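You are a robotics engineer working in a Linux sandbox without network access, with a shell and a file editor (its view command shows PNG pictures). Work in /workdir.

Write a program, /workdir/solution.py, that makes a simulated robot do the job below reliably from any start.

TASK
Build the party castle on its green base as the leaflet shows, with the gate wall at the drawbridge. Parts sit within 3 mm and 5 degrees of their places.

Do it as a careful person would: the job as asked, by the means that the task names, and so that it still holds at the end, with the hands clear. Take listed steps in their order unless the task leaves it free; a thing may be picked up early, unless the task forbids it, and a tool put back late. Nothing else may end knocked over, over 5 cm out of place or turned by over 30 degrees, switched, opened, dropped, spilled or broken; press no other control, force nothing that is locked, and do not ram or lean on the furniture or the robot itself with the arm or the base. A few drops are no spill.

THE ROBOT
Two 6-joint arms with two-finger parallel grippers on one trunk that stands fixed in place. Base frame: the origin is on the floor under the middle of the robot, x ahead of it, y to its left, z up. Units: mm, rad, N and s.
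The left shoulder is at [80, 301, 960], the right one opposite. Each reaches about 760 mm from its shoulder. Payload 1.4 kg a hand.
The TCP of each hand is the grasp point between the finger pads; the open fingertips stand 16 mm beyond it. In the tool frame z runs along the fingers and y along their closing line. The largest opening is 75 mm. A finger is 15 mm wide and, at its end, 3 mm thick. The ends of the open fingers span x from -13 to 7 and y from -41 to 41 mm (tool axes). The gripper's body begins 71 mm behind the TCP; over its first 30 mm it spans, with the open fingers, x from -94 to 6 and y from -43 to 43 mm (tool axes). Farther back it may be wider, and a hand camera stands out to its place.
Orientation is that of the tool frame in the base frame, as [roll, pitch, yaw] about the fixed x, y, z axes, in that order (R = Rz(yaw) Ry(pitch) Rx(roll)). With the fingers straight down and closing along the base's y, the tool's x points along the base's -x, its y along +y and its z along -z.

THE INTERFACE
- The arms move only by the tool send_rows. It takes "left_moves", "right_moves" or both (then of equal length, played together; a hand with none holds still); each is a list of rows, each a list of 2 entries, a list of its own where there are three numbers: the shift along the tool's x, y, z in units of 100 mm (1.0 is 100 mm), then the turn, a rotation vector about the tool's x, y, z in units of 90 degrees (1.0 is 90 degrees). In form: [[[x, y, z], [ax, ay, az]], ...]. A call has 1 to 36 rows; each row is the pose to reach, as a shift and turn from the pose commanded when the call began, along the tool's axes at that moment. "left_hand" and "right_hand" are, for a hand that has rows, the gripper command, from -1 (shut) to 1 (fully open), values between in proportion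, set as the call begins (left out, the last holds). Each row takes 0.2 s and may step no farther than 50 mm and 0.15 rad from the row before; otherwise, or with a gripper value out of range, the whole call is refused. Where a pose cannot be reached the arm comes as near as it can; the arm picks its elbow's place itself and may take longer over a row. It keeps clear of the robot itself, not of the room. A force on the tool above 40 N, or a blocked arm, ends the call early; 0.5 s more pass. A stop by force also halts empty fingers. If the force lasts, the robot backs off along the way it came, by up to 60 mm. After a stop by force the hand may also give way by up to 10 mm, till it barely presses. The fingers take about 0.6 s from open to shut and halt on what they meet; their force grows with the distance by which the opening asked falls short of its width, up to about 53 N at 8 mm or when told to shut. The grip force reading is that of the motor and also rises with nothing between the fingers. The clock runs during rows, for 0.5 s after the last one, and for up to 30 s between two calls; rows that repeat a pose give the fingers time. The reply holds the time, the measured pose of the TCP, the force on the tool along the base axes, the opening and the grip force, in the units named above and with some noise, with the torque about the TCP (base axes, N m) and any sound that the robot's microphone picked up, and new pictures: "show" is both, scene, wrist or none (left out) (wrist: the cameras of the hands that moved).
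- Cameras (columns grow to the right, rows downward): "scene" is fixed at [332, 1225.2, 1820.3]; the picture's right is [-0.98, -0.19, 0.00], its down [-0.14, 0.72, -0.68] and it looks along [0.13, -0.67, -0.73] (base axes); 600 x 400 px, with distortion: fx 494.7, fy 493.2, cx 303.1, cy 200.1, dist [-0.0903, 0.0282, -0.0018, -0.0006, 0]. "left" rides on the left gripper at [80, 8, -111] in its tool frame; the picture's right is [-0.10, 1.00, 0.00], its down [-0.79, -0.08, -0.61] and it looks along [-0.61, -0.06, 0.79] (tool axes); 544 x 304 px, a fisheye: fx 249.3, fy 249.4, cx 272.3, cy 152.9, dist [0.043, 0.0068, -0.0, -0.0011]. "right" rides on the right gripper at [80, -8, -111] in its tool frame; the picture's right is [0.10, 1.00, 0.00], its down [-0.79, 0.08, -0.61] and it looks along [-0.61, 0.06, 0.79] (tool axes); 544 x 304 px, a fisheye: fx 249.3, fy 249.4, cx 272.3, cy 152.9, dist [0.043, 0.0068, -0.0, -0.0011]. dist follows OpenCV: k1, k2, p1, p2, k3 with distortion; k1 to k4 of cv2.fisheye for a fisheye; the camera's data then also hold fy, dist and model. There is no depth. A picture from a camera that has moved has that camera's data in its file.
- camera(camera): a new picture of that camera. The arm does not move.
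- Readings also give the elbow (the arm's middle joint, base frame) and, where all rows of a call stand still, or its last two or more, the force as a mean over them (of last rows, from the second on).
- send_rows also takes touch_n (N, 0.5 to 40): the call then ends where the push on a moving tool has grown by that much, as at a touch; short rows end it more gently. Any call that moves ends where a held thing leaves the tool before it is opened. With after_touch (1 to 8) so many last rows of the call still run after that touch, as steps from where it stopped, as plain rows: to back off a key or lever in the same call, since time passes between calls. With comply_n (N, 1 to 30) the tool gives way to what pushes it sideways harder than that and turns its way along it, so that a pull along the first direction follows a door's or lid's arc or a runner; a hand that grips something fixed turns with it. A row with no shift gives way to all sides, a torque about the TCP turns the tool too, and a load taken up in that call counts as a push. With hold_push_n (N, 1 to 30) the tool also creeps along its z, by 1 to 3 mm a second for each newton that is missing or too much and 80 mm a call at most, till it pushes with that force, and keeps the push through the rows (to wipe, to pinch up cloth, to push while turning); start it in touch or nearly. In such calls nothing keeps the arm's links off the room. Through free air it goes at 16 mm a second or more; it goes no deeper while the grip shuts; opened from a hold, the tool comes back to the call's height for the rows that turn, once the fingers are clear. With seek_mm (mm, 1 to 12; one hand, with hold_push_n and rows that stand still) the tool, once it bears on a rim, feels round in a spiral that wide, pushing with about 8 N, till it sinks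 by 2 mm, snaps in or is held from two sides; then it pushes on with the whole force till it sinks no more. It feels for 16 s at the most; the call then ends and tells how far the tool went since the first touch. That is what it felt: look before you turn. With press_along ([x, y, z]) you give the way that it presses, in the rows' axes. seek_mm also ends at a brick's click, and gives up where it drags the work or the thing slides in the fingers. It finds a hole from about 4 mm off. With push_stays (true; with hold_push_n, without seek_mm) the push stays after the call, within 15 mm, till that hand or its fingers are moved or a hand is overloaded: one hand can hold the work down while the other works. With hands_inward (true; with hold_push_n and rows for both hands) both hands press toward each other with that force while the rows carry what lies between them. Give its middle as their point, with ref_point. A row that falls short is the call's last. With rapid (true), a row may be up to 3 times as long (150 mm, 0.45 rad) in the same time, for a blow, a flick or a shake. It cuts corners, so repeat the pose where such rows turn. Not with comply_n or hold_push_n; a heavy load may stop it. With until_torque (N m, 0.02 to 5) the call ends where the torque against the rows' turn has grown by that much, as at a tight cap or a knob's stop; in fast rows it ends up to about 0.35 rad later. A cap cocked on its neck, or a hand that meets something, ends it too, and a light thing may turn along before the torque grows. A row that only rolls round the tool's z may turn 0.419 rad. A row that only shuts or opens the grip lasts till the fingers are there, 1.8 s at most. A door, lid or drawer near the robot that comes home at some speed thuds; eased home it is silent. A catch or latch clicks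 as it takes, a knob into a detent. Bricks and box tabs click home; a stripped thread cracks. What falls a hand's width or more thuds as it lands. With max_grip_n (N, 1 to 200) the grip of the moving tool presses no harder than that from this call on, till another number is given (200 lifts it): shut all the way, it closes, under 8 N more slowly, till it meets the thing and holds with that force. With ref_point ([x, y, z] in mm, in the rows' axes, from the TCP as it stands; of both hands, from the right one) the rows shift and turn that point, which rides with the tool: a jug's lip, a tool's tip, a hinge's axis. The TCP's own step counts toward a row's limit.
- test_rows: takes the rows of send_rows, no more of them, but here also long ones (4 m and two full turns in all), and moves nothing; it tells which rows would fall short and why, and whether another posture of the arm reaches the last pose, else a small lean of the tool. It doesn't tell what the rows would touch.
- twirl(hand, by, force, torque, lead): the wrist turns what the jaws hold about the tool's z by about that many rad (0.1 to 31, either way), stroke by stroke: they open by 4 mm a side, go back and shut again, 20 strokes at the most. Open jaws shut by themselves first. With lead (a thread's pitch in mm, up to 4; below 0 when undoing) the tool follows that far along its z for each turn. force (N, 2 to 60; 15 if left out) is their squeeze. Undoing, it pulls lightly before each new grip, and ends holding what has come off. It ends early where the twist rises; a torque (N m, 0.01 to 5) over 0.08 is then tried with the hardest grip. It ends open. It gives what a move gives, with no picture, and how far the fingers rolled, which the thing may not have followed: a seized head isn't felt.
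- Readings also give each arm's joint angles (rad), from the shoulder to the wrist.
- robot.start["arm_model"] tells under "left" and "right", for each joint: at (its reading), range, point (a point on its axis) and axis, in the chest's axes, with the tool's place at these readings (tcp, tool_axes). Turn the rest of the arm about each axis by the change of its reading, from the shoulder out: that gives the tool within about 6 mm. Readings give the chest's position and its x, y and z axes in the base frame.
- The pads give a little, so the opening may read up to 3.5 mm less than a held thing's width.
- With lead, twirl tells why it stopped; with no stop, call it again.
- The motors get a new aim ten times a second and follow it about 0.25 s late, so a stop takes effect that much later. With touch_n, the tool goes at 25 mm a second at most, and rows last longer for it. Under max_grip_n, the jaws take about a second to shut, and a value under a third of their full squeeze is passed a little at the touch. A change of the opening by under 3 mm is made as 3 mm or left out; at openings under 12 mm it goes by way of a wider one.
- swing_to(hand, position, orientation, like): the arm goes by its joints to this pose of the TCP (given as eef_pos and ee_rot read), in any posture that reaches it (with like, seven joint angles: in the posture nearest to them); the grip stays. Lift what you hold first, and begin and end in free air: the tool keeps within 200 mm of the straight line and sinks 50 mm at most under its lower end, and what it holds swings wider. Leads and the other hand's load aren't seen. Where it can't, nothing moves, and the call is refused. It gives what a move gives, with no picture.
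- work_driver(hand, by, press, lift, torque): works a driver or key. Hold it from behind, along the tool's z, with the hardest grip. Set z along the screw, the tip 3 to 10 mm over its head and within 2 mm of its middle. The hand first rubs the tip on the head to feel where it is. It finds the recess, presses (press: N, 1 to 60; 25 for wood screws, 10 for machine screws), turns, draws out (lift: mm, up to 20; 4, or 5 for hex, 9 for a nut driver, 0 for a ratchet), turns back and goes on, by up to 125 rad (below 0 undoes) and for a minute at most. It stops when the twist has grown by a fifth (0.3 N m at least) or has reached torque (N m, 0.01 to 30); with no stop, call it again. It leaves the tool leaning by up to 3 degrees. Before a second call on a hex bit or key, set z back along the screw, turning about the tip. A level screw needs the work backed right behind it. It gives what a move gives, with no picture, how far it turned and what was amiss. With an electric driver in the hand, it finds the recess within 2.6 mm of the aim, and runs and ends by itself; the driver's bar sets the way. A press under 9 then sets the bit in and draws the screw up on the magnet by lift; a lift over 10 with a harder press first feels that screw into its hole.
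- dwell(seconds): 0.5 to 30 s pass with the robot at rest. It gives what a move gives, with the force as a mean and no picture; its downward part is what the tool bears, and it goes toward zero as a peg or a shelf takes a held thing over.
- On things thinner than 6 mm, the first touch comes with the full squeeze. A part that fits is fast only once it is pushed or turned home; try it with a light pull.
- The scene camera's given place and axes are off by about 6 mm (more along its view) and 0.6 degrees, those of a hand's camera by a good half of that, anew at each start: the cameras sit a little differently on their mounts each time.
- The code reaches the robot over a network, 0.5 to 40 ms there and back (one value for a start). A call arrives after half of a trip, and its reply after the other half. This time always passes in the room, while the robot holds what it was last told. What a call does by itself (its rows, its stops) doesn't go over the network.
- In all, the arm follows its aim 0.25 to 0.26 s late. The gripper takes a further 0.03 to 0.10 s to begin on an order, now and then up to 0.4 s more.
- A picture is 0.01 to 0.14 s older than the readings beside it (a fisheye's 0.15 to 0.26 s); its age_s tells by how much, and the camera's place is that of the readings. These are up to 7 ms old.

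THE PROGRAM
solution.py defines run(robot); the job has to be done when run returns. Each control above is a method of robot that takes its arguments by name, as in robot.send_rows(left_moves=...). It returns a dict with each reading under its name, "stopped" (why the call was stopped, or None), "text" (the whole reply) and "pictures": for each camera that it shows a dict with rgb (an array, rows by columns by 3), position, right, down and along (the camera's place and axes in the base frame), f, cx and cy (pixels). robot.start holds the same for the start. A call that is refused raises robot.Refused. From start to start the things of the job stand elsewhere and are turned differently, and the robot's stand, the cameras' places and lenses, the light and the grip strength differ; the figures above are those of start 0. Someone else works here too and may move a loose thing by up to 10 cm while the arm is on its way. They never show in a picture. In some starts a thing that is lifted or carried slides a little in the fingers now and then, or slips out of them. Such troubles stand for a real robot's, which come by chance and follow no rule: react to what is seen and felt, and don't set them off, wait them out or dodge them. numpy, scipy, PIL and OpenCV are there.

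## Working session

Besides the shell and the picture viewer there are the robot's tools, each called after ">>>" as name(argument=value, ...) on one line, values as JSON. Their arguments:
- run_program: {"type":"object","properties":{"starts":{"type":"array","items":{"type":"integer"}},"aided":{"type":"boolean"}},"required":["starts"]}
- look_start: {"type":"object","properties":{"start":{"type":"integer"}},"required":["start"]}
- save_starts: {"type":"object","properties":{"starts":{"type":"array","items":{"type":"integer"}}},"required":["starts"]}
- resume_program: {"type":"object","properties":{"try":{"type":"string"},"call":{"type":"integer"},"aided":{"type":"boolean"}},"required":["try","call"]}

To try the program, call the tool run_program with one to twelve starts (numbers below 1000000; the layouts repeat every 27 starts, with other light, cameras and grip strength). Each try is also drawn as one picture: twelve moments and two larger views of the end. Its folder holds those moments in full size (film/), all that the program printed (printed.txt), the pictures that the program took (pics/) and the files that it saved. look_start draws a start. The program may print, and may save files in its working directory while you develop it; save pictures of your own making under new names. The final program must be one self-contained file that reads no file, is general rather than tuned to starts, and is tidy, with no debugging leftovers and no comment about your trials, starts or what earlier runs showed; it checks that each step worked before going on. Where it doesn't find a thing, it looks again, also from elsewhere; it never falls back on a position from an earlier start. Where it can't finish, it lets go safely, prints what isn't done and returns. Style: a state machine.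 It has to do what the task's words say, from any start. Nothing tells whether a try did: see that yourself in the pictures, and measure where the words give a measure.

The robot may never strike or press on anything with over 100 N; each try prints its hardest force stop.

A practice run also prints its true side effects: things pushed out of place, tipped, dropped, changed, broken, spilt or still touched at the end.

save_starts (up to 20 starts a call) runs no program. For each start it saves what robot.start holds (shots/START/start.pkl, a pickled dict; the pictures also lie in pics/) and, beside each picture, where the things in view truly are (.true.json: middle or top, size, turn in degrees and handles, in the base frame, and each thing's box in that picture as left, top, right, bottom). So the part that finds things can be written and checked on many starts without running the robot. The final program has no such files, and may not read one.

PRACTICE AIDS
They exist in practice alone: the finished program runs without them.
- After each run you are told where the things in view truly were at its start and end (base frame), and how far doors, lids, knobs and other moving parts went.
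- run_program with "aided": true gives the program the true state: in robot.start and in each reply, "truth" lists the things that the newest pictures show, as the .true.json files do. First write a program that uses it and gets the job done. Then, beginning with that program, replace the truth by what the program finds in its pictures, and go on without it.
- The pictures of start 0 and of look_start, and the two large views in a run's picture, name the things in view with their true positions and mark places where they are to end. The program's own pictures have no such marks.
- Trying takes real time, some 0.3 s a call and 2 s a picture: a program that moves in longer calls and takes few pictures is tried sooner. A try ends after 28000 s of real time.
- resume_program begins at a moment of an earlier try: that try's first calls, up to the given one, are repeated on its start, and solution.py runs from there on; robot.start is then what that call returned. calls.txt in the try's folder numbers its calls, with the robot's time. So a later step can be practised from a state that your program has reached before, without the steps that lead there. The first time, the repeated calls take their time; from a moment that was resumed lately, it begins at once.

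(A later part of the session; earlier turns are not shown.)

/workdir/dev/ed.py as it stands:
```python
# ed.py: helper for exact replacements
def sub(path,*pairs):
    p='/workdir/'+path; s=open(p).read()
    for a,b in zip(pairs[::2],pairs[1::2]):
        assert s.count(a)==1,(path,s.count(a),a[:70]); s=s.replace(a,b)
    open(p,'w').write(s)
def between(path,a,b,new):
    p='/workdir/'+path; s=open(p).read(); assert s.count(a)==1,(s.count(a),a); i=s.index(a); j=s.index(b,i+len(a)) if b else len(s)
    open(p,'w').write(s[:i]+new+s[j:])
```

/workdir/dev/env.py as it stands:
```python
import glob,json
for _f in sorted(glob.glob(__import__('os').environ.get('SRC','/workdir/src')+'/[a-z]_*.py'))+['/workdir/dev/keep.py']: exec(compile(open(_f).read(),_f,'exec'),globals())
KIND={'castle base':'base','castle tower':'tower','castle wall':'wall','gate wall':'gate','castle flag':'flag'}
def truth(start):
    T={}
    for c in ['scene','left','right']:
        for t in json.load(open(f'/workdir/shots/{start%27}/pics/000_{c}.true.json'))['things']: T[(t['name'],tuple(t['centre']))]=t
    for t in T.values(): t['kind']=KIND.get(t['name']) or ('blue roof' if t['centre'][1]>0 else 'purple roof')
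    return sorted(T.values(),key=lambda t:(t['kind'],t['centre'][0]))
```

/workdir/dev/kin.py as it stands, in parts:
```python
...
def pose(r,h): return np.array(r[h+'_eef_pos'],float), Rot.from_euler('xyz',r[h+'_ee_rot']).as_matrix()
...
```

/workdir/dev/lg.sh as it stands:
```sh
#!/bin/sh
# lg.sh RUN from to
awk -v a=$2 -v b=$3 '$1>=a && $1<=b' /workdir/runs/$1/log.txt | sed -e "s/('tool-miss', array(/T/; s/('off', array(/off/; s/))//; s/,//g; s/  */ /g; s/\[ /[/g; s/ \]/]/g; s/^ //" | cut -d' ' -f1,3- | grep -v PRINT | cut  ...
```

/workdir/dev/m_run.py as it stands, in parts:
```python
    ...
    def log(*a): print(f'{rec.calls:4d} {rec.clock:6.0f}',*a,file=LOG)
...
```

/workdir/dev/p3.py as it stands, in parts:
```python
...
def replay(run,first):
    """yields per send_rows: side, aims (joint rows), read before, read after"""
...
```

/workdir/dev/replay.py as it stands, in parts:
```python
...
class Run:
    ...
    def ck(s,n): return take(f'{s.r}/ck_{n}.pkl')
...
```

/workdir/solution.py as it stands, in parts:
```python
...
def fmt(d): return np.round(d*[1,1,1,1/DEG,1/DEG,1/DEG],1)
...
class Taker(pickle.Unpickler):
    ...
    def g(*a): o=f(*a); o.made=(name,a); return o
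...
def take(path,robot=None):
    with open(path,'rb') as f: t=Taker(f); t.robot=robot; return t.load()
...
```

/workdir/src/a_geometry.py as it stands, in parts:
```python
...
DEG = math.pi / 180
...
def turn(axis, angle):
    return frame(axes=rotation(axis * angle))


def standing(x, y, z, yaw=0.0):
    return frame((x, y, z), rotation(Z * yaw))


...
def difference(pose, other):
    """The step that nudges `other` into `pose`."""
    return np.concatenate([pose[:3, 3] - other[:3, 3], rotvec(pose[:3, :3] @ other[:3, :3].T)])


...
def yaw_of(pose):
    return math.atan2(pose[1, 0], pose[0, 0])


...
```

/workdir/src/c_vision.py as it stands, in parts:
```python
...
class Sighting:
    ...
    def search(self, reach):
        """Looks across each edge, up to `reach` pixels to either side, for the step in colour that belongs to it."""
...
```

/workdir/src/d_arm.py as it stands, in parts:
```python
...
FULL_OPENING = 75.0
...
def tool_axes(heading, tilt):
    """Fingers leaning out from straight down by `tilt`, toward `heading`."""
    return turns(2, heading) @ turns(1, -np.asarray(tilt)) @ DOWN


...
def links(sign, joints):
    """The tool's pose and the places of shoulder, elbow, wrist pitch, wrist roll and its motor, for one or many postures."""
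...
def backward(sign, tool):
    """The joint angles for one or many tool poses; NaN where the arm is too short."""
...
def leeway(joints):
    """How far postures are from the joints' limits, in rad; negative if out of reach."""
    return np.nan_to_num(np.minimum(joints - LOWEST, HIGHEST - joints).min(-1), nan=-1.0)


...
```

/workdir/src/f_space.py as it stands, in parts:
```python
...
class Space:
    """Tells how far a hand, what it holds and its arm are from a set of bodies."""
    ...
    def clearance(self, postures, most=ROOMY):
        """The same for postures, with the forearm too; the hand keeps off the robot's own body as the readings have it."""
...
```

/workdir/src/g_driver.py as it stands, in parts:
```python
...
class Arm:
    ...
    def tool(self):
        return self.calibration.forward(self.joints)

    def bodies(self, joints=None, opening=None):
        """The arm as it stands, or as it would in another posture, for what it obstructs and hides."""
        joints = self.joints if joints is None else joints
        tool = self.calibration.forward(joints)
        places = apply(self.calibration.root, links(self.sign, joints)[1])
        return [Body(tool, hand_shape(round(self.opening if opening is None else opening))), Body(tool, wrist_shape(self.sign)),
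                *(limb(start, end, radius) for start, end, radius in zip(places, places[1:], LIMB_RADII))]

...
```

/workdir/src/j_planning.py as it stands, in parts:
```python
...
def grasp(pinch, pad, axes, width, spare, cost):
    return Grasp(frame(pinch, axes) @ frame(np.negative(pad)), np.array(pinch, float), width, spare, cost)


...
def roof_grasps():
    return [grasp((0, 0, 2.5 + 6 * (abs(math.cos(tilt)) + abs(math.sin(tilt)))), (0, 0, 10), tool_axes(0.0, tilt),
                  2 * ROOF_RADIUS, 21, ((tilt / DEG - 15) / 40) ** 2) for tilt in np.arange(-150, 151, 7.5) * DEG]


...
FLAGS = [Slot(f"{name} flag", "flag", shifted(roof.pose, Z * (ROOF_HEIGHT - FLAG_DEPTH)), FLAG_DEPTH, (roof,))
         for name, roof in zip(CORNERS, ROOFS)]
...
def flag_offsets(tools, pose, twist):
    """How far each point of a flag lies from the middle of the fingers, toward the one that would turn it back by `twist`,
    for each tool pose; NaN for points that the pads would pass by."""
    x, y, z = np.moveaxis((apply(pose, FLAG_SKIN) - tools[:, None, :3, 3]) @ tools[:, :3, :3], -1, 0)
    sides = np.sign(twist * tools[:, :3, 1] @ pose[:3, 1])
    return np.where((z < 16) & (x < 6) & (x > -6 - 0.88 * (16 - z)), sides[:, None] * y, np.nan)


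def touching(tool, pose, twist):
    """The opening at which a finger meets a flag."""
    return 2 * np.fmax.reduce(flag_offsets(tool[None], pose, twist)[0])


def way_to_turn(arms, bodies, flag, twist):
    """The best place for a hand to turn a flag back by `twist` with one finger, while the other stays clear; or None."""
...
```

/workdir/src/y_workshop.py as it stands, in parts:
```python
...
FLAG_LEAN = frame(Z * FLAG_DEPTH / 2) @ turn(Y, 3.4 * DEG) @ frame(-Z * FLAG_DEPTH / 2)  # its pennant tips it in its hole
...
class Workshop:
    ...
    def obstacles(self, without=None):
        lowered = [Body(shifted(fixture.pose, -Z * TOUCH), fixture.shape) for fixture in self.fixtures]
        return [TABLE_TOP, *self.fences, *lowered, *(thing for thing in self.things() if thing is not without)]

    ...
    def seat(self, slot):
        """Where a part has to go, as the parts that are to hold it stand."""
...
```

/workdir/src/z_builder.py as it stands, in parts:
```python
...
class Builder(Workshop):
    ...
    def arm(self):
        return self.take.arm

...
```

```bash
cd /workdir && dev/lg.sh 062_start318 615 715 190 | head -80
```

```text
615 CHECK_PLACE
617 castle base 3:4/0:2 [-0. -0. -0.] part 84:92/62:77 cam 3.0 4.9 off [0.2 -0.1 0.2 -0. 1.4 -1.3] true [-5 2 0] L0
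617 CHOOSE
617 -> front right roof [294 218 757] left pinch [0. 0. 10.99] tilt 45 in part 45 skew 0 open 75.0 rest None cpu 0
617 APPROACH
622 GRASP
622 confirm blue roof True [-0.7 -2.9 -2.2 0.3 -0.2 0.] 84:91 T[68. 65.9 205.1 35.7 -7.4 -6.] true [-5 3 2] L0
624 confirm blue roof True [3.1 1.3 1.9 -0.1 -0.2 -0.] 83:91/79:86 T[-14. 17.6 45.8 1.1 1. -0.2] true [-8 2 0] L0
626 confirm blue roof True [-1.3 -0.7 -0.1 -0.2 0.1 -0.] 84:91/79:86/58:61 T[-5.2 5.9 18.2 -0.1 0.7 -0.2] true [-7 2 0] L0
628 confirm blue roof True [0.3 0.7 -0.4 -0.2 0.1 -0.] 82:91/77:90/58:61/69:74 T[-8.5 -0.1 -0.5 -0.1 1.6 0.4] true [-7 1 1] L0
634 trim F [-16.6 5.6 26.9]
635 TROUBLE stopped in row 1 (left hand): the force on the tool passed its limit at 40 N (the readings are from after the stop); the commanded pose is now the measured one 
635 RECOVER
637 CHOOSE
637 -> front right roof [295 216 756] left pinch [0. 0. 10.91] tilt 38 in part 38 skew 0 open 75.0 rest None cpu 0
637 APPROACH
641 GRASP
641 confirm blue roof True [-1.1 -0.7 -2. 0.4 -0. -0.] 83:88 T[19.8 50.9 209.9 24.2 -5. 1.9] true [-6 2 3] L0
643 confirm blue roof True [2.1 0.8 2.4 -0.1 -0. 0.] 80:87/82:92 T[-12.7 17.2 46.7 0.9 0.7 0.2] true [-8 1 0] L0
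645 confirm blue roof True [-0.6 -0.5 0. -0.1 -0.1 -0.] 81:87/82:92/76:78 T[-6.6 6.7 16.9 0. 1.1 0.1] true [-7 2 0] L0
646 TROUBLE stopped in row 5 (left hand): the force on the tool passed its limit at 40 N (the readings are from after the stop); the commanded pose is now the measured one 
646 RECOVER
648 CHOOSE
648 -> front right roof [296 216 756] left pinch [0. 0. 8.5] tilt 0 in part 0 skew 0 open 75.0 rest None cpu 0
648 APPROACH
652 GRASP
652 confirm blue roof True [-1.4 0.7 0.2 0.1 0.4 0.] 37:37 T[35.4 20.1 179.9 -1.2 -26.7 15.9] true [-6 1 0] L0
654 confirm blue roof True [1. -0.7 0.8 -0.2 -0.2 0.] 36:36/88:88 T[-2.6 1.1 53.8 0.8 0.2 0.1] true [-7 2 -1] L0
656 confirm blue roof True [0.5 0.8 -0.1 -0.2 0. 0.] 36:36/80:80/92:92 T[-2.3 0.2 18.2 0.6 0.5 -0.] true [-7 1 -1] L0
658 confirm blue roof True [0.3 -0.3 -0.7 0. -0.1 -0.] 36:36/89:89/92:92/87:92 T[-1.8 1.6 -0.5 0.2 0.5 0.2] true [-8 1 0] L0
662 trim F [0.4 0.7 1.5]
663 grip 0 -> 52.8 F [1.1 -1.4 1.1]
665 grip 0 -> 50.0 F [-0.5 -1.7 -2.3] sag -2.4
665 TROUBLE the blue roof is not held as it should be 
665 RECOVER
668 CHOOSE
668 INSPECT
682 seen None 39:53/48:59/25:42/49:67 true [-6 1 0] L0 Y0
682 seen front left tower 163:181/138:144/111:114/191:202 [-0. 0.7 -0.2 0. -0. 0.6] true [-6 1 0] L0 Y1
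682 seen back right tower 114:205/87:131/125:173/73:80 [0.1 0.1 -0.1 0.3 0. -0.6] true [-5 2 0] L0 Y1
682 seen back left tower 137:181/0:0/23:24/100:143 [0. -0.1 -0. -0. -0.2 0.2] true [-5 1 0] L0 Y-0
682 seen front right tower 149:197/201:223/223:234/194:255 [0.5 -0.1 0. 0. -0.2 0.4] true [-6 1 0] L0 Y-0
682 seen left wall 26:33/0:0/0:0/12:21 [-0.1 0.2 0.1 -0.2 -0.3 0.5] true [-6 1 0] L0 Y-0
682 seen right wall 31:35/4:9/17:22/1:1 [-0. -0.2 -0. 0.1 -0.2 -0.3] true [-5 2 0] L0 Y0
682 seen back wall 46:50/36:38/35:35/18:20 [0.1 -0.1 -0.2 -0. -0.1 -0.] true [-5 1 0] L0 Y0
682 seen gate 35:41/55:61/54:65/37:45 [0.2 0. 0. -0.1 0.3 0.1] true [-5 1 0] L0 Y-0
682 seen front left roof 82:92/72:73/85:93/51:57 [-0.5 0.2 0.2 -0.1 -0.1 0.1] true [-6 1 0] L0
682 seen back left roof 76:90/22:23/68:78/52:55 [0.2 0. 0.1 -0.3 0.1 -0.1] true [-7 1 0] L0
682 seen back right roof 75:87/56:56/77:88/55:55 [0. -0.3 0.2 0.2 0.3 0.] true [-5 2 0] L0
682 CHOOSE
682 TAKE_STOCK
687 found blue roof[289 216 760]L9 [('leaflet' [695 424]) ('rack' [436 -212]) ('stand' [437 408])] missing {}
687 CHOOSE
687 -> front right roof [289 216 760] left pinch [0. 0. 10.7] tilt 35 in part 30 skew 0 open 75.0 rest None cpu 0
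687 APPROACH
690 GRASP
690 confirm blue roof True [-0.1 1.2 -2.7 3. 6.8 -0.] 53:58 T[41.7 38.4 193.8 23.8 -21.8 -2.2] true [-5 1 -1] L0
692 confirm blue roof True [1.3 -1. -2.2 0.6 1.2 -0.] 54:56/83:92 T[-4.8 17.8 51. 0.1 -0.5 0.1] true [-7 2 1] L0
693 CHOOSE
693 -> front right roof [294 215 756] left pinch [0. 0. 10.91] tilt 38 in part 38 skew 0 open 75.0 rest None cpu 0
693 APPROACH
696 GRASP
696 confirm blue roof True [-1.3 -0.7 -1.7 0.4 0.3 -0.] 85:92 T[47.7 74.7 181.4 12.7 -10.7 -5.7] true [-6 3 3] L0
698 confirm blue roof True [1.4 1.1 2.6 -0.2 -0.3 0.] 84:92/85:92 T[-13.8 15.5 47.6 0.5 1.2 0.3] true [-7 2 0] L0
700 confirm blue roof True [-0.3 -0.2 -0.4 -0. -0.1 -0.] 84:92/85:92/76:78 T[-7.4 6.6 16.7 -0. 1.1 0.2] true [-7 2 0] L0
701 TROUBLE stopped in row 5 (left hand): the force on the tool passed its limit at 40 N (the readings are from after the stop); the commanded pose is now the measured one 
701 RECOVER
703 CHOOSE
703 -> front right roof [293 215 756] left pinch [0. 0. 8.5] tilt 0 in part 0 skew 0 open 75.0 rest None cpu 0
703 APPROACH
707 GRASP
707 confirm blue roof True [-0.3 -0.5 -0.8 -0. 0. -0.] 26:26 T[48.7 2.3 195.4 11.1 -18.2 7.5] true [-7 2 1] L0
709 confirm blue roof True [0.4 1.2 1.4 -0.5 0.2 -0.] 24:24/82:82 T[-1.1 0.1 52.5 1. -0.1 0.] true [-7 1 0] L0
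711 confirm blue roof True [0. -0.2 0.4 0. 0.1 -0.] 24:24/82:82/91:91 T[-1.8 1.2 17.6 0.2 0.4 -0.1] true [-7 1 -1] L0
713 confirm blue roof True [-0.3 -0.7 -0.5 0. -0.1 -0.] 24:24/82:82/91:91/89:92 T[-4.1 2.7 -1.1 0.5 0.9 0.] true [-7 2 0] L0
```

```bash
cd /workdir && python3 dev/ov.py 062_start322 1044 1052 1056 1058 1063 1071 -s 1.0 -n 3; sed -n 1050,1060p runs/062_start322/calls.txt
```

```text
1050 1671.1 s send_rows
1051 1672.6 s send_rows
1052 1672.6 s camera
1053 1674.1 s send_rows
1054 1676.2 s send_rows
1055 1680.8 s send_rows
1056 1680.8 s camera
1057 1682.5 s send_rows
1058 1682.5 s camera
1059 1684.3 s send_rows
1060 1688.6 s send_rows
```

View /workdir/viz/a.png

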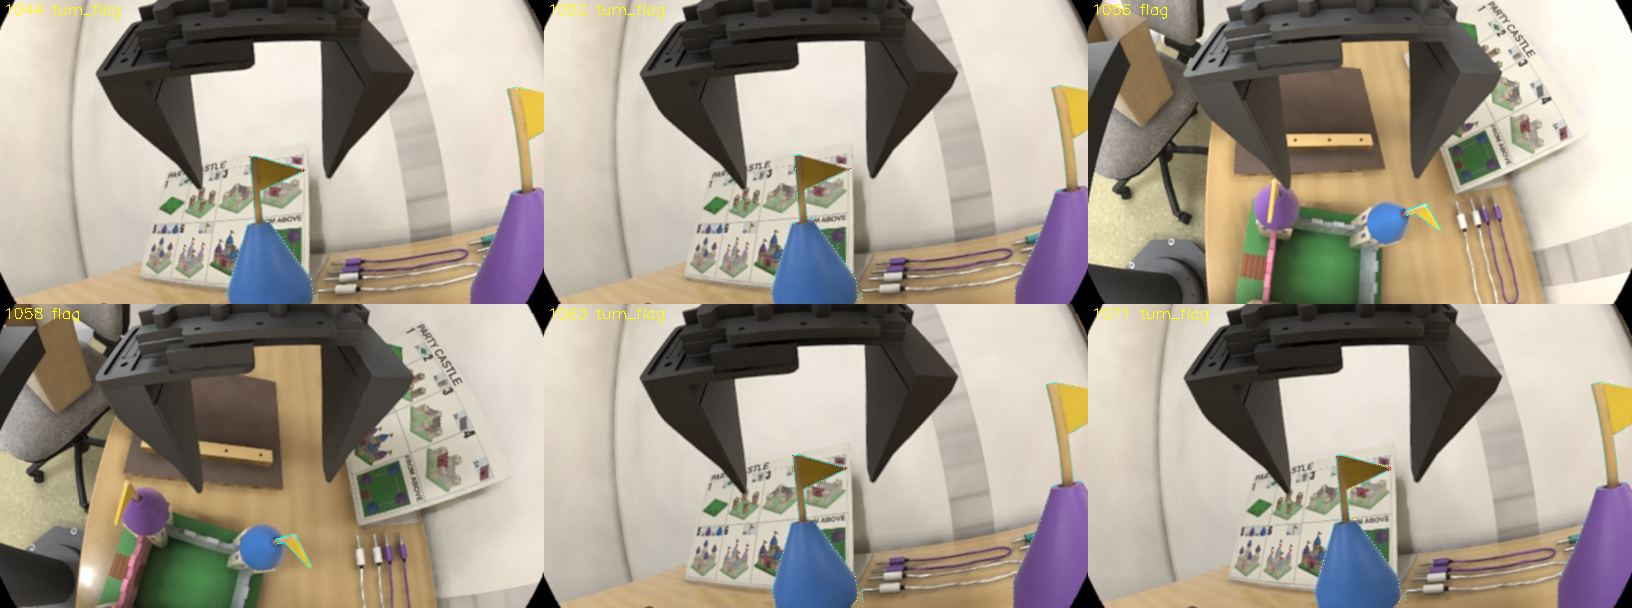

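```bash
cd /workdir && sed -n 120,292p src/j_planning.py; grep -n "FLAG_HEIGHT\|POLE_RADIUS\|PENNANT" src/b_shapes.py
```

```text
        top = slot.depth - short + HOVER
        yield Way(mouth @ turn(X, lean * DEG) @ frame(Z * (short - slot.depth)),
                  np.linspace(top, 0, math.ceil(top / 30), endpoint=False), cost)


def backed_off(tools, distance):
    """Tool poses drawn away from a part, half upward and half back along the fingers."""
    poses = np.array(tools)
    poses[..., :3, 3] += distance * unit(Z - poses[..., :3, 2])
    return poses


def berth(arm, castle, tools, opening):
    """How far the hand keeps from the parts of the castle on its way down to each tool pose, up to WIDE."""
    space = Space(arm, castle, opening)
    return np.min([space.hand_clearance(backed_off(tools, distance), castle, WIDE) for distance in (0, 25, BACK_OFF)], 0)


def ease(arm, bodies, tools, opening, rises, daring=False, castle=()):
    """The cost of coming to each tool pose, of leaving it, and of rising from it by the given heights; inf if it can't.
    With `daring`, the last margins are given up. The parts in `castle` are given a wide berth where that can be done."""
    costs, index = np.full(len(tools), np.inf), np.arange(len(tools))
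    moves = [lambda poses: poses, lambda poses: backed_off(poses, BACK_OFF), lambda poses: backed_off(poses, 20)]
    moves += [functools.partial(shifted, shift=Z * rise) for rise in rises]
    postures, slack = [], np.full(len(tools), 1.0)
    for move in moves:
        joints = np.full((len(tools), 6), np.nan)
        joints[index] = arm.calibration.backward(move(tools[index]))
        slack[index] = np.minimum(slack[index], arm.calibration.leeway(joints[index]))
        index = index[slack[index] > (-0.05 if daring else -0.02)]
        postures.append(joints)
    space, room = Space(arm, bodies + arm.other.bodies(arm.other.parked), opening), np.full(len(tools), 12.0)
    for joints in postures:
        if len(index):
            room[index] = np.minimum(room[index], space.clearance(joints[index], 12.0))
            index = index[room[index] >= (-2.0 if daring else 1.0)]
    costs[index] = (4 * ((12 - room) / 8.5) ** 2 + 10 * np.maximum(0, SNUG - room)
                    + 3 * np.maximum(0, 1 - slack / 0.3) ** 2 + 800 * np.maximum(0, -slack))[index]
    costs[index] += ((WIDE - berth(arm, castle, tools[index], opening)) / 8) ** 2
    return costs


class Options:
    """For each arm and each grasp of a part, the cheapest way found to have the hand there."""

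    def __init__(self, handling, castle=()):
        self.handling, self.castle = handling, castle
        self.costs = np.full((2, len(handling.grasps)), np.inf)
        self.details = {}

    def offer(self, arms, bodies, pose, tools, openings, rises, cost, skew=0.0):
        """Tries tool poses, given in the part's frame, and keeps those that are cheaper than what is known."""
        poses = pose @ self.handling.symmetries
        for (side, arm), opening in itertools.product(enumerate(arms), np.unique(openings)):
            grasps = np.flatnonzero((openings == opening) & (self.costs[side] > cost))
            if len(grasps):
                tried = (poses[:, None] @ tools[grasps]).reshape(-1, 4, 4)
                costs = cost + ease(arm, bodies, tried, opening, rises, castle=self.castle).reshape(len(poses), -1)
                for index, best, least in zip(grasps, costs.argmin(0), costs.min(0)):
                    if least < self.costs[side, index]:
                        self.costs[side, index] = least
                        self.details[side, index] = Take(arm, self.handling.grasps[index], poses[best], tools[index],
                                                         opening, max(rises), skew)


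# How a part is taken: `pose` is the one of its equivalent poses that `tool` is given in.
Take = collections.namedtuple("Take", "arm grasp pose tool opening lift skew")


def pick_options(arms, bodies, castle, part, lift):
    """The ways to take a part where it is."""
    handling = HANDLING[part.kind]
    options = Options(handling, castle)
    for (short, price), (twist, cost, angle) in itertools.product(SHORT_GRIPS[:1 + (part.kind == "tower")], handling.skews):
        tools = handling.tools @ frame(-Z * short)
        tools[:, :3, :3] = twist @ tools[:, :3, :3]
        tools[:, :3, 3] = handling.pinches + (tools[:, :3, 3] - handling.pinches) @ twist.T
        openings = np.minimum(handling.openings + 6 * round(9 * math.sin(angle)), FULL_OPENING)
        options.offer(arms, bodies + [part], part.pose, tools, openings, [lift], cost + price, angle)
    return options


def put_options(arms, bodies, kind, ways):
    """The ways to let go of a part; where it then rests freely, they are also ways to take it up again."""
    handling = HANDLING[kind]
    options = Options(handling)
    for way in ways:
        options.offer(arms, bodies, way.pose, handling.tools, handling.releases, way.rises, way.cost)
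    return options


def cheapest(first, second):
    """The cost of the best grasp that suits both, and how it is taken."""
    total = first.costs + second.costs + 2 * first.handling.costs
    return total.min(), first.details.get(np.unravel_index(total.argmin(), total.shape))


def best_way(arm, bodies, ways):
    """The best way to let go of what an arm holds, with the one of the equivalent poses that suits it; or None."""
    handling, ways = HANDLING[arm.load.kind], list(ways)
    poses = np.array([way.pose for way in ways])[:, None] @ handling.symmetries
    costs = np.array([way.cost + ease(arm, bodies, own @ inverse(arm.hold), arm.release, way.rises, daring=True)
                      for way, own in zip(ways, poses)])
    way, symmetry = np.unravel_index(costs.argmin(), costs.shape)
    return ways[way]._replace(pose=poses[way, symmetry]) if np.isfinite(costs.min()) else None


FLAG_SKIN = np.vstack([solid.skin(1.5)[0] for solid in SHAPES["flag"].solids])


def flag_offsets(tools, pose, twist):
    """How far each point of a flag lies from the middle of the fingers, toward the one that would turn it back by `twist`,
    for each tool pose; NaN for points that the pads would pass by."""
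    x, y, z = np.moveaxis((apply(pose, FLAG_SKIN) - tools[:, None, :3, 3]) @ tools[:, :3, :3], -1, 0)
    sides = np.sign(twist * tools[:, :3, 1] @ pose[:3, 1])
    return np.where((z < 16) & (x < 6) & (x > -6 - 0.88 * (16 - z)), sides[:, None] * y, np.nan)


def touching(tool, pose, twist):
    """The opening at which a finger meets a flag."""
    return 2 * np.fmax.reduce(flag_offsets(tool[None], pose, twist)[0])


def way_to_turn(arms, bodies, flag, twist):
    """The best place for a hand to turn a flag back by `twist` with one finger, while the other stays clear; or None."""
    goal = flag.pose @ turn(Z, -twist)
    tools = np.array([goal @ frame((radius, 0, FLAG_HEIGHT - PENNANT_HEIGHT / 2), tool_axes(heading * DEG, tilt * DEG)) @ frame(-Z * 7)
                      for radius in (20, 26) for tilt in range(-45, 91, 15) for skew in range(-60, 61, 10)
                      for heading in (skew, skew + 180)])
    offsets = flag_offsets(tools, goal, twist)
    front, back = np.fmax.reduce(offsets, 1), np.fmin.reduce(offsets, 1)
    levers = np.where(offsets > front[:, None] - 1.5, FLAG_SKIN[:, 0], np.inf).min(1)
    squareness = tools[:, :3, 1] @ goal[:3, 1]
    tools[:, :3, 3] += (np.sign(twist * squareness) * ((front + back) / 2 - 8))[:, None] * tools[:, :3, 1]
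    start = np.fmax.reduce(flag_offsets(tools, flag.pose, twist), 1)
    usable = (levers > 10) & (start < FULL_OPENING / 2 - 5)
    tools, costs = tools[usable], (80 / levers + 3 / squareness ** 2 + 2 * tools[:, 2, 2])[usable]
    costs = np.array([costs + ease(arm, bodies + [flag], tools, FULL_OPENING, []) + ease(arm, bodies, tools, 18, []) for arm in arms])
    if not np.isfinite(costs).any():
        return None
    side, best = np.unravel_index(costs.argmin(), costs.shape)
    return Take(arms[side], None, goal, inverse(goal) @ tools[best], FULL_OPENING, 0.0, 0.0)


def ranked_jobs(now, later):
    """Pairs of a slot and a part, best first, from their costs at present and once the other slots are filled."""
    slots, parts = (list(dict.fromkeys(pair[k] for pair in now)) for k in (0, 1))

    def total(pair):
        others = [slot for slot in slots if slot is not pair[0]]
        spare = [part for part in parts if part is not pair[1]] + [None] * (len(slots) - len(parts))
        return 1.05 * now[pair] + min(sum(later.get(other, 1000) for other in zip(others, order))
                                      for order in itertools.permutations(spare))

    return sorted(now, key=total)


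def rough_cost(pick, put):
    """The cost of taking a part to a slot, with a guess at that of setting it down on the way, or of changing hands."""
    picks, puts = np.minimum(pick.costs.min(1), 60), np.minimum(put.costs.min(1), 60)
    return min(cheapest(pick, put)[0], 2.5 * min(pick.handling.regrasp, 100) + min((picks + puts).min(), 25 + picks.min() + puts.min()))


def squared(hold, grasp):
    """A part's pose in the tool frame once the fingers have turned it into line and pushed it to their middle."""
    pinch, normal = apply(hold, grasp.pinch), hold[:3, :3] @ grasp.tool[:3, 1]
    twist = unit(cross(normal, Y)) * math.acos(min(1.0, normal[1]))
    return frame(pinch * [1, 0, 1], rotation(twist) @ hold[:3, :3]) @ frame(-grasp.pinch)


def nearest_like(pose, kind, other):
    """Of the poses in which a part looks the same, the one nearest to another."""
    return min(pose @ HANDLING[kind].symmetries, key=lambda each: norm(difference(each, other)[3:]))
163:POLE_RADIUS, FLAG_HEIGHT, PENNANT_LENGTH, PENNANT_HEIGHT = 2.5, 62.0, 34.5, 22.0
223:    outline = [(2, FLAG_HEIGHT - PENNANT_HEIGHT), (PENNANT_LENGTH, FLAG_HEIGHT - PENNANT_HEIGHT / 2), (2, FLAG_HEIGHT)]
225:    return Shape([turned([(POLE_RADIUS, 0), (POLE_RADIUS, FLAG_HEIGHT)], 16, "wood"), pennant], spacing=1.5, motley=True)
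```

```bash
cd /workdir && cat > dev/t98.py <<'E'
exec(open('/workdir/dev/replay.py').read())
R=Run('062_start322'); print([n for n in R.cks if n>900])
for n in (1005,1032,1053,1054,1073):
    c=[k for k in R.cks if k>=n][0]; b=R.ck(c); k=b.take
    G=k.pose; T=k.tool
    print(c,k.arm.side,'tool in goal: pos',np.round(T[:3,3],1),'x',np.round(T[:3,0],2),'y',np.round(T[:3,1],2),'z',np.round(T[:3,2],2),'excess %.0f'%(b.excess/DEG), 'cam',np.round((T@k.arm.calibration.mount)[:3,3]))
    print('   touch',[(a,round(float(touching(G@T,G@turn(Z,a*DEG),b.excess)))) if np.isfinite(touching(G@T,G@turn(Z,a*DEG),b.excess)) else (a,None) for a in range(0,60,5)])
E
python3 dev/t98.py 2>&1 | tail -12; dev/lg.sh 062_start322 780 910 170 | grep -E "^[0-9]+ (->|castle.*off|CHECK_PL)" | tail -14
```

```text
[908, 912, 935, 941, 964, 983, 987, 1006, 1033, 1054, 1073, 1092, 1115, 1134, 1153, 1172, 1176]
1006 right tool in goal: pos [ 28.8 -10.   54.5] x [ 0.47 -0.17 -0.87] y [-0.34 -0.94 -0.  ] z [-0.81  0.3  -0.5 ] excess 43 cam [161. -48.  42.]
   touch [(0, 25), (5, 31), (10, 36), (15, 41), (20, 46), (25, 50), (30, 54), (35, 57), (40, 60), (45, 61), (50, None), (55, None)]
1033 right tool in goal: pos [22.1 -9.9 52.8] x [ 0.22 -0.13 -0.97] y [-0.5  -0.87 -0.  ] z [-0.84  0.48 -0.26] excess 45 cam [139. -66.   5.]
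   touch [(0, 32), (5, 37), (10, 42), (15, 46), (20, 50), (25, 53), (30, 56), (35, 59), (40, 61), (45, 61), (50, None), (55, None)]
1054 left tool in goal: pos [ 16.2 -11.1  54.5] x [ 0.32 -0.38 -0.87] y [-0.77 -0.64 -0.  ] z [-0.56  0.66 -0.5 ] excess 50 cam [ 101. -118.   42.]
   touch [(0, 44), (5, 48), (10, 51), (15, 53), (20, 55), (25, 57), (30, 58), (35, 58), (40, 13), (45, 12), (50, 12), (55, 11)]
1054 left tool in goal: pos [ 16.2 -11.1  54.5] x [ 0.32 -0.38 -0.87] y [-0.77 -0.64 -0.  ] z [-0.56  0.66 -0.5 ] excess 50 cam [ 101. -118.   42.]
   touch [(0, 44), (5, 48), (10, 51), (15, 53), (20, 55), (25, 57), (30, 58), (35, 58), (40, 13), (45, 12), (50, 12), (55, 11)]
1073 left tool in goal: pos [ 16.2 -11.1  54.5] x [ 0.32 -0.38 -0.87] y [-0.77 -0.64  0.  ] z [-0.56  0.66 -0.5 ] excess 51 cam [ 101. -118.   42.]
   touch [(0, 44), (5, 48), (10, 51), (15, 53), (20, 55), (25, 57), (30, 58), (35, 58), (40, 13), (45, 12), (50, 12), (55, 11)]
783 CHECK_PLACE
785 castle base 45:58/26:37 [-0.4 0.4 0.1] part 70:87/82:93 cam 0.8 0.6 off [0.1 0.4 0.8 0.1 -2.5 1.5] true [-3 -2 0] L3 Y0
785 -> back right flag [438 264 769] right pinch [2. 0. 50.] tilt 55 in part 52 skew 32 open 59.0 rest None cpu 1
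823 castle base 5:5/19:24 [-0.1 0. 0.] part 62:63/25:39 cam 1.0 1.1 off [-0.2 0.5 18.1 -0. -0.7 0.2] true [-1 -2 0] L2 Y1
826 castle base 8:11/19:24 [-0.1 -0.1 -0.1] part 37:39/13:17 cam 1.0 0.9 off [0.6 0.4 1.7 -0.2 -0.7 0.4] true [-1 -2 -1] L1 Y0
829 castle base 4:6/19:24 [0.1 -0.1 0.] part 39:39/15:17 cam 1.0 1.1 off [0.4 0.4 1.3 -0. -0.4 -0.2] true [-1 -1 0] L1 Y0
831 CHECK_PLACE
833 castle base 0:0/19:24 [-0.3 -0.3 -0.2] part 58:84/84:95 cam 1.1 1.1 off [0.5 1.1 1.5 4. -1.5 0.9] true [-1 -1 0] L4 Y0
833 -> back left flag [625 265 769] left pinch [2. 0. 50.] tilt 42 in part 45 skew 24 open 53.0 rest None cpu 0
882 castle base 6:6/13:13 [0. 0.1 0.1] part 38:53/70:70 cam 0.4 0.9 off [-0.3 0.1 18.8 1. -0. 41.6] true [-47 -142 -18] L4 Y-41
885 castle base 5:5/14:14 [0.3 -0.3 0.] part 25:31/45:45 cam 0.9 0.3 off [0.9 -0.2 2.2 -0.6 -1. 39.1] true [-47 -141 -2] L4 Y-38
888 castle base 5:5/13:13 [0.2 -0.6 0.] part 25:31/45:48 cam 0.9 1.1 off [0.3 -0.8 2.4 -0.8 -0.2 41.] true [-48 -141 -2] L4 Y-40
890 CHECK_PLACE
892 castle base 0:1/13:13 [-0.1 -0.3 -0.] part 42:65/91:96 cam 1.6 1.1 off [-0. 1.4 1.6 4.7 -0.3 43.] true [-49 -140 0] L4 Y-42
```

```bash
cd /workdir && cat src/f_space.py | sed -n 1,110p; cat > dev/t99.py <<'E'
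exec(open('/workdir/dev/replay.py').read())
R=Run('062_start318')
for c in (635,646,701):
    b=R.ck(c); a=b.arm; q=a.joints
    print(c,'read',np.round(a.read,2),'F',a.force,'tool',np.int32(a.tool[:3,3]),'z',np.round(a.tool[:3,2],2),'x',np.round(a.tool[:3,0],2),'links',np.int32(links(a.sign,q)[1]).tolist())
    G=b.part.pose@b.take.tool; g=a.calibration.backward(G)
    print('   goal',np.round(g,2),'leeway',a.calibration.leeway(g).round(2),'miss',fmt(difference(a.tool,G)))
    for o in b.obstacles(b.part)+a.other.bodies():
        r=Space(a,[o],75).clearance(g[None],30)[0]
        if r<30: print('     ',getattr(o,'kind','?'),np.int32(o.pose[:3,3]),round(r,1))
    print('   none',Space(a,[],75).clearance(g[None],30))
E
python3 dev/t99.py
```

```text
# ---------------------------------------------------------------- free space

ROOMY = 22.0  # the clearance that free moves keep, in mm
CRUISE = 865.0  # long moves stay above this height if they can, clear of things that have been moved unseen
LIMB_RADII = (40, 46, 42, 42)
TOUCH = 3.0  # fingertips may come so much nearer to the table and the boards than to other things
TABLE_TOP = Body(frame((0, 0, TABLE - TOUCH)), Shape([box((-500, 1500), (-1500, 1500), (-100, 0))]))
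TRUNK = [Body(np.eye(4), Shape([box((-200, 172), (-436, 436), (700, 864)), box((-200, 40), (-170, 170), (700, 1250))]))] + [
    Body(frame(hub(sign)), Shape([turned([(52, -120), (52, 45)], 12)])) for sign in SIDES.values()]


def clustered(balls, size=32):
    """Splits balls (x, y, z, radius) into equally long groups of near neighbours."""
    if len(balls) <= size:
        return [balls[np.arange(size) % len(balls)]]
    order = np.argsort(balls[:, np.ptp(balls[:, :3], axis=0).argmax()], kind="stable")
    half = size * math.ceil(len(balls) / size / 2)
    return clustered(balls[order[:half]], size) + clustered(balls[order[half:]], size)


def skin_balls(solids, spacing, radius):
    points = np.vstack([solid.skin(spacing)[0] for solid in solids])
    return np.column_stack([points, np.full(len(points), radius)])


@functools.lru_cache(maxsize=None)
def hand_balls(sign, opening):
    """The hand as groups of balls: fine at the fingertips, coarser and with more to spare farther back."""
    solids = hand_shape(opening).solids
    pieces = [(solids[i:i + 1], spacing, radius) for finger in (0, 4)
              for i, spacing, radius in ((finger, 4.5, 0), (finger + 1, 7, 1.5), (finger + 2, 10, 3), (finger + 3, 13, 4))]
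    pieces += [(solids[8:], 15, 6), (wrist_shape(sign).solids[:1], 24, 9), (wrist_shape(sign).solids[1:], 14, 5)]
    return np.array([group for piece in pieces for group in clustered(skin_balls(*piece))])


@functools.lru_cache(maxsize=None)
def part_balls(shape):
    return np.array(clustered(skin_balls([Solid(shape.corners)], 9, 0)))


class Space:
    """Tells how far a hand, what it holds and its arm are from a set of bodies."""

    def __init__(self, arm, bodies, opening, load=None):
        """`load` is the held part as a body in the tool frame."""
        self.arm, self.bodies = arm, bodies
        self.balls = hand_balls(arm.sign, 3 * math.ceil(min(opening, FULL_OPENING) / 3))
        if load:
            held = part_balls(load.shape).copy()
            held[..., :3] = apply(load.pose, held[..., :3])
            self.balls = np.vstack([self.balls, held])
        self.centres = (self.balls[..., :3].min(1) + self.balls[..., :3].max(1)) / 2
        self.radii = (norm(self.balls[..., :3] - self.centres[:, None]) + self.balls[..., 3]).max(1)

    def hand_clearance(self, tools, bodies, most):
        """The least distance of the hand from some bodies for each of some tool poses, up to `most`."""
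        least = np.full(len(tools), most, float)
        centres = self.centres @ tools[:, :3, :3].transpose(0, 2, 1) + tools[:, None, :3, 3]
        low, high = centres.min(1) - self.radii.max() - most, centres.max(1) + self.radii.max() + most
        for body in bodies:
            corners = body.corners
            near = np.flatnonzero((low < corners.max(0)).all(1) & (high > corners.min(0)).all(1) & (least > -10))
            if not len(near):
                continue
            rough = body.distance(centres[near].reshape(-1, 3)).reshape(len(near), -1) - self.radii
            poses, groups = np.nonzero(rough < least[near, None])
            if len(poses):
                poses, balls = near[poses], self.balls[groups]
                points = balls[..., :3] @ tools[poses, :3, :3].transpose(0, 2, 1) + tools[poses, None, :3, 3]
                np.minimum.at(least, poses, (body.distance(points.reshape(-1, 3)).reshape(len(poses), -1) - balls[..., 3]).min(1))
        return least

    def clearance(self, postures, most=ROOMY):
        """The same for postures, with the forearm too; the hand keeps off the robot's own body as the readings have it."""
        postures = np.asarray(postures)
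        calibration = self.arm.calibration
        tools, places = links(self.arm.sign, postures - calibration.offsets)
        least = np.minimum(self.hand_clearance(calibration.forward(postures), self.bodies, most), self.hand_clearance(tools, TRUNK, most))
        shoulder, elbow, pitch, roll, motor = np.moveaxis(places, 1, 0)
        beads = np.stack([elbow + (pitch - elbow) * share for share in np.linspace(0, 1, 8)] + [(pitch + roll) / 2, motor], 1)
        low, high = beads.min((0, 1)) - LIMB_RADII[1] - most, beads.max((0, 1)) + LIMB_RADII[1] + most
        for body in self.bodies:
            corners = body.corners
            if (low < corners.max(0)).all() and (high > corners.min(0)).all():
                distances = body.distance(beads.reshape(-1, 3)).reshape(len(beads), -1)
                least = np.minimum(least, distances.min(1) - LIMB_RADII[1])
        centres = self.centres @ tools[:, :3, :3].transpose(0, 2, 1) + (tools[:, :3, 3] - shoulder)[:, None]
        upper = (elbow - shoulder)[:, None]
        shares = np.clip((centres * upper).sum(2) / UPPER_ARM ** 2, 0, 1)
        return np.minimum(least, (norm(centres - shares[..., None] * upper) - self.radii).min(1) - LIMB_RADII[0] - 5)


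def travel(sign, postures):
    """How far the hand has gone at each posture of a path, in mm, with turns counted by the hand's far end."""
    tools = forward(sign, postures)
    cosines = ((tools[1:, :3, :3] * tools[:-1, :3, :3]).sum((1, 2)) - 1) / 2
    steps = np.maximum(norm(np.diff(tools[:, :3, 3], axis=0)), 330 * np.arccos(np.clip(cosines, -1, 1)))
    return np.concatenate([[0], np.cumsum(steps + 1e-9)])


def filled(sign, postures, spacing):
    """A path through the postures in even steps of the joints."""
    path = [postures[0]]
    for start, end in itertools.pairwise(postures):
        count = math.ceil(travel(sign, np.linspace(start, end, 5))[-1] / spacing)
        path += list(np.linspace(start, end, count + 1)[1:])

635 read [ 0.01  0.32  2.87 -0.49  0.92 -0.92] F [-1.4  0.8  2.6] tool [290 225 745] z [ 0.33 -0.62 -0.71] x [-0.33  0.63 -0.7 ] links [[79, 299, 960], [165, 298, 1209], [212, 298, 961], [242, 298, 894], [304, 297, 921]]
   goal [ 0.02  0.33  2.87 -0.49  0.9  -0.91] leeway 0.15 miss [-2.5  2.5 -1.4  0.4  0.5  0.1]
      ? [  0   0 727] 4.6
      ? [ 436 -212  730] 27.2
      ? [-33   0   0] 27.2
      ? [695 424 729] 27.2
      ? [ 436 -212  727] 27.2
      ? [437 408 727] 15.4
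      base [454  98 747] 23.2
      gate [389  98 747] 27.2
      wall [459  28 748] 27.2
      wall [529  98 747] 27.2
      wall [458 168 747] 27.2
      blue roof [529 168 840] 27.2
      purple roof [389 168 839] 27.2
      purple roof [529  28 839] 27.2
      tower [389 168 739] 21.4
      tower [529 168 739] 27.2
      tower [529  28 739] 27.2
      tower [389  28 740] 27.2
      flag [342 330 739] 6.4
      flag [528 328 740] 27.2
      flag [404 329 739] 27.2
      flag [466 329 740] 27.2
      ? [ 241 -390 1027] 27.2
      ? [ 241 -390 1027] 27.2
      ? [  70 -309  959] 27.2
      ? [  29 -292 1220] 27.2
      ? [ 253 -396 1270] 27.2
      ? [ 262 -399 1196] 27.2
   none [27.15]
646 read [ 0.12  0.24  2.82 -0.3   1.06 -0.85] F [0.1 0.6 2.8] tool [282 222 748] z [ 0.26 -0.54 -0.8 ] x [-0.39  0.7  -0.6 ] links [[79, 297, 960], [144, 290, 1215], [222, 281, 975], [248, 278, 906], [311, 270, 930]]
   goal [ 0.12  0.27  2.81 -0.33  1.05 -0.86] leeway 0.21 miss [-10.7   1.   -0.2  -0.    2.2   0.2]
      ? [  0   0 727] 4.9
      ? [437 408 727] 18.2
      base [454  98 747] 21.6
      purple roof [389 168 839] 21.8
      tower [389 168 739] 14.8
      flag [342 330 739] 4.0
   none [30.]
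701 read [ 0.14  0.23  2.86 -0.4   1.12 -0.73] F [-1.7  0.4  2.9] tool [282 222 747] z [ 0.31 -0.51 -0.8 ] x [-0.45  0.66 -0.59] links [[79, 297, 960], [142, 288, 1216], [211, 278, 974], [241, 274, 906], [303, 265, 934]]
   goal [ 0.15  0.26  2.85 -0.42  1.1  -0.73] leeway 0.17 miss [-8.5  1.9 -0.7  0.1  2.   0.4]
      ? [  0   0 727] 4.9
      ? [ 436 -212  730] 16.6
      ? [-33   0   0] 16.6
      ? [695 424 729] 16.6
      ? [ 436 -212  727] 16.6
      ? [437 408 727] 16.6
      base [455  98 747] 16.6
      gate [390  98 747] 16.6
      wall [460  28 747] 16.6
      wall [530  98 747] 16.6
      wall [460 168 747] 16.6
      blue roof [530 168 840] 16.6
      purple roof [390 169 840] 16.6
      purple roof [530  28 840] 16.6
      tower [390 169 739] 16.6
      tower [530 168 739] 16.6
      tower [530  28 739] 16.6
      tower [390  28 739] 16.6
      flag [342 330 739] 11.0
      flag [528 328 740] 16.6
      flag [404 329 739] 16.6
      flag [466 329 740] 16.6
      ? [ 243 -391 1022] 16.6
      ? [ 243 -391 1022] 16.6
      ? [  70 -309  959] 16.6
      ? [  33 -294 1220] 16.6
      ? [ 259 -399 1265] 16.6
      ? [ 266 -402 1191] 16.6
   none [16.6]
```

```bash
cd /workdir && grep -n "ROOF_\|def roof_shape" src/b_shapes.py | head; sed -n 205,221p src/b_shapes.py; cat > dev/t100.py <<'E'
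import glob,re,numpy as np
rows=[]
for f in sorted(glob.glob('/workdir/runs/0[456]*/log.txt')):
    L=open(f).read().splitlines()
    for i,l in enumerate(L):
        m=re.search(r'-> .* roof \[\s*(\S+)\s+(\S+)\s+(\d+)\].* tilt (\d+) in part (\d+)',l)
        if not m: continue
        seg=[]
        for k in L[i+1:]:
            seg.append(k)
            if 'CHOOSE' in k or 'RECOVER' in k: break
        s='\n'.join(seg); c=[k for k in seg if 'confirm' in k and 'tool-miss' in k]
        if len(c)<3: continue
        t=re.search(r"tool-miss', array\(\[(.*?)\]",c[-1]) 
        T=[float(x) for x in t.group(1).split(',')] if t else None
        tr=re.search(r'true \[(.*?)\]',c[-1]); dz=float(tr.group(1).split()[2]) if tr else np.nan
        g=re.findall(r'grip 0 -> (\S+) F \[(.*?)\]',s)
        rows.append((f.split('/')[3],int(l.split()[0]),int(m.group(3)),int(m.group(4)),int(m.group(5)),T,dz,[float(x[0]) for x in g],float(g[0][1].split()[2]) if g else np.nan,'40 N' in s,'not held' in s or 'left the tool' in s or 'fingers stop' in s,'trim' in s))
print(len(rows))
for lo,hi in((0,5),(5,20),(20,35),(35,55),(55,200)):
    r=[x for x in rows if lo<=x[4]<hi]
    print(lo,hi,len(r),'stops',sum(x[9] for x in r),'slips',sum(x[10] for x in r),'Fz>10',sum(x[8]>10 for x in r),'trim',sum(x[11] for x in r),'zmiss',np.round(np.percentile([x[5][2] for x in r if x[5]],[5,50,95]),1))
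for x in rows:
    if x[9] or x[10]: print(x)
E
python3 dev/t100.py | cut -c1-200
```

```text
162:ROOF_RADIUS, ROOF_SKIRT, ROOF_HEIGHT, ROOF_TOP, ROOF_HOLE = 27.0, 13.0, 54.0, 6.75, 3.8
217:def roof_shape(paint):
218:    cone = turned([(ROOF_RADIUS, 0), (ROOF_RADIUS, ROOF_SKIRT), (ROOF_TOP, ROOF_HEIGHT)], 40, paint)
219:    return Shape([cone], [Mark(circle(ROOF_HOLE, ROOF_HEIGHT, 12)[::-1], Z, paint, DARKER)])
            marks.append(Mark(apply(face, rim), face[:3, 2], "ivory", DARKER, closed=False))
    return Shape(solids, marks)


def wall_shape(height, paint):
    faces, top = (-WALL_THICK / 2, WALL_THICK / 2), height - MERLON_HEIGHT
    solids = [box((-WALL_HALF, WALL_HALF), faces, (0, top), paint, 0.4)]
    for left in np.linspace(-WALL_HALF, WALL_HALF - MERLON, 4):
        solids.append(box((left, left + MERLON), faces, (top - 2, height), paint, 0.4))
    return Shape(solids)


def roof_shape(paint):
    cone = turned([(ROOF_RADIUS, 0), (ROOF_RADIUS, ROOF_SKIRT), (ROOF_TOP, ROOF_HEIGHT)], 40, paint)
    return Shape([cone], [Mark(circle(ROOF_HOLE, ROOF_HEIGHT, 12)[::-1], Z, paint, DARKER)])


258
0 5 6 stops 0 slips 1 Fz>10 0 trim 6 zmiss [-1.  -0.6  0. ]
5 20 90 stops 0 slips 0 Fz>10 0 trim 49 zmiss [-1.3 -0.   3.3]
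20 35 92 stops 0 slips 2 Fz>10 2 trim 71 zmiss [-1.7  1.2  5.5]
35 55 70 stops 4 slips 0 Fz>10 0 trim 54 zmiss [-0.8  2.7  8.5]Traceback (most recent call last):
  File "/workdir/dev/t100.py", line 22, in <module>
    print(lo,hi,len(r),'stops',sum(x[9] for x in r),'slips',sum(x[10] for x in r),'Fz>10',sum(x[8]>10 for x in r),'trim',sum(x[11] for x in r),'zmiss',np.round(np.percentile([x[5][2] for x in r if x[5]],[5,50,95]),1))
                                                                                                                                                                ~~~~~~~~~~~~~^^^^^^^^^^^^^^^^^^^^^^^^^^^^^^^^^^^^^^^^
    return _quantile_unchecked(
        a, q, axis, out, overwrite_input, method, keepdims, weights)
    return _ureduce(a,
                    func=_quantile_ureduce_func,
    ...<5 lines>...
                    overwrite_input=overwrite_input,
                    method=method)
    r = func(a, **kwargs)
    result = _quantile(arr,
                       quantiles=q,
    ...<2 lines>...
                       out=out,
                       weights=wgt)
    slices_having_nans = np.isnan(arr[-1, ...])
                                  ~~~^^^^^^^^^
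IndexError: index -1 is out of bounds for axis 0 with size 0
```

```bash
cd /workdir && cat > /tmp/e.py <<'E'
exec(open('dev/ed.py').read())
p='src/j_planning.py'
sub(p,'''    return [grasp((0, 0, 2.5 + 6 * (abs(math.cos(tilt)) + abs(math.sin(tilt)))), (0, 0, 10), tool_axes(0.0, tilt),''',
'''    return [grasp((0, 0, 2.5 + 6 * abs(math.cos(tilt)) + 8 * abs(math.sin(tilt))), (0, 0, 10), tool_axes(0.0, tilt),''')
sub(p,'''    start = np.fmax.reduce(flag_offsets(tools, flag.pose, twist), 1)
    usable = (levers > 10) & (start < FULL_OPENING / 2 - 5)
''','''    end, start, beyond = (np.fmax.reduce(flag_offsets(tools, goal @ turn(Z, angle), twist), 1)
                          for angle in (0, twist, twist + math.copysign(12 * DEG, twist)))
    usable = (levers > 10) & (end < start) & (start < FULL_OPENING / 2 - 5) & (beyond > start + 1.5)
''')
E
python3 /tmp/e.py; cat dev/env.py | head -20; cat > dev/t101.py <<'E'
exec(open('/workdir/dev/replay.py').read())
ends={}
for f in sorted(glob.glob('/workdir/runs/0[56]*/end.pkl'))[::-1]:
    n=int(re.findall(r'start(\d+)',f)[0])%27
    if n not in ends and 'END placed 16' in open(f[:-7]+'log.txt').read(): ends[n]=f
half=int(sys.argv[1])
for n,f in sorted(ends.items())[half::2]:
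    b=take(f); out=[]
    for s in FLAGS:
        flag=b.placed[s]; seat=b.seat(s); p0=flag.pose; row=''
        for tw,step in ((-60,-25),(-40,-25),(-22,-22),(-4,-4),(4,4),(22,22),(40,25),(60,25)):
            flag.pose=standing(*seat[:3,3],yaw_of(b.base.pose)+tw*DEG)@FLAG_LEAN
            k=way_to_turn(b.arms,b.obstacles(flag),flag,step*DEG)
            row+='-' if k is None else str(min(9,int(math.acos(-(k.pose@k.tool)[2,2])/DEG/10)))
        flag.pose=p0; out.append(row)
    print(n,*out,flush=True)
E
(python3 dev/t101.py 0 > /tmp/o0 2>&1 &) ; timeout 500 python3 dev/t101.py 1 > /tmp/o1 2>&1; sleep 20; sort -n /tmp/o0 /tmp/o1
```

```text
import glob,json
for _f in sorted(glob.glob(__import__('os').environ.get('SRC','/workdir/src')+'/[a-z]_*.py'))+['/workdir/dev/keep.py']: exec(compile(open(_f).read(),_f,'exec'),globals())
KIND={'castle base':'base','castle tower':'tower','castle wall':'wall','gate wall':'gate','castle flag':'flag'}
def truth(start):
    T={}
    for c in ['scene','left','right']:
        for t in json.load(open(f'/workdir/shots/{start%27}/pics/000_{c}.true.json'))['things']: T[(t['name'],tuple(t['centre']))]=t
    for t in T.values(): t['kind']=KIND.get(t['name']) or ('blue roof' if t['centre'][1]>0 else 'purple roof')
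    return sorted(T.values(),key=lambda t:(t['kind'],t['centre'][0]))
0 12114111 12223322 46444667 66546664
1 10423322 13223332 34464446 66656667
2 11111313 11111311 11111311 33333333
3 11221122 22242224 22222222 11111111
4 33223322 13221332 46454667 64556664
5 33223322 13423332 44454667 64556667
6 33343334 11331333 31111311 43333333
7 13443444 11111313 33333333 44444446
8 11111111 11121322 33443344 32223422
9 44454444 77665544 22334113 22222221
10 22222222 75755757 22252227 22222221
11 44544443 74445443 11314131 22212211
12 22222222 24434131 12122211 11111111
13 11331333 11311331 31111311 33313333
14 33443334 13111313 11111313 44444644
15 11111311 11111312 13343334 33223342
16 22222222 24434133 12122211 11111111
17 12224211 32223322 46644667 66456774
18 22222222 44444444 22444224 22222222
19 44544444 74645443 44334131 22222223
20 12221322 11111312 33443334 34444424
21 12113111 12222322 44444464 64446624
22 12224242 33223322 46654667 66546674
23 21111111 22222222 44445444 22222222
24 22222222 22242224 22222222 11121112
25 34423422 11321332 34663447 44556667
26 32113311 11221322 33443344 44424422
```

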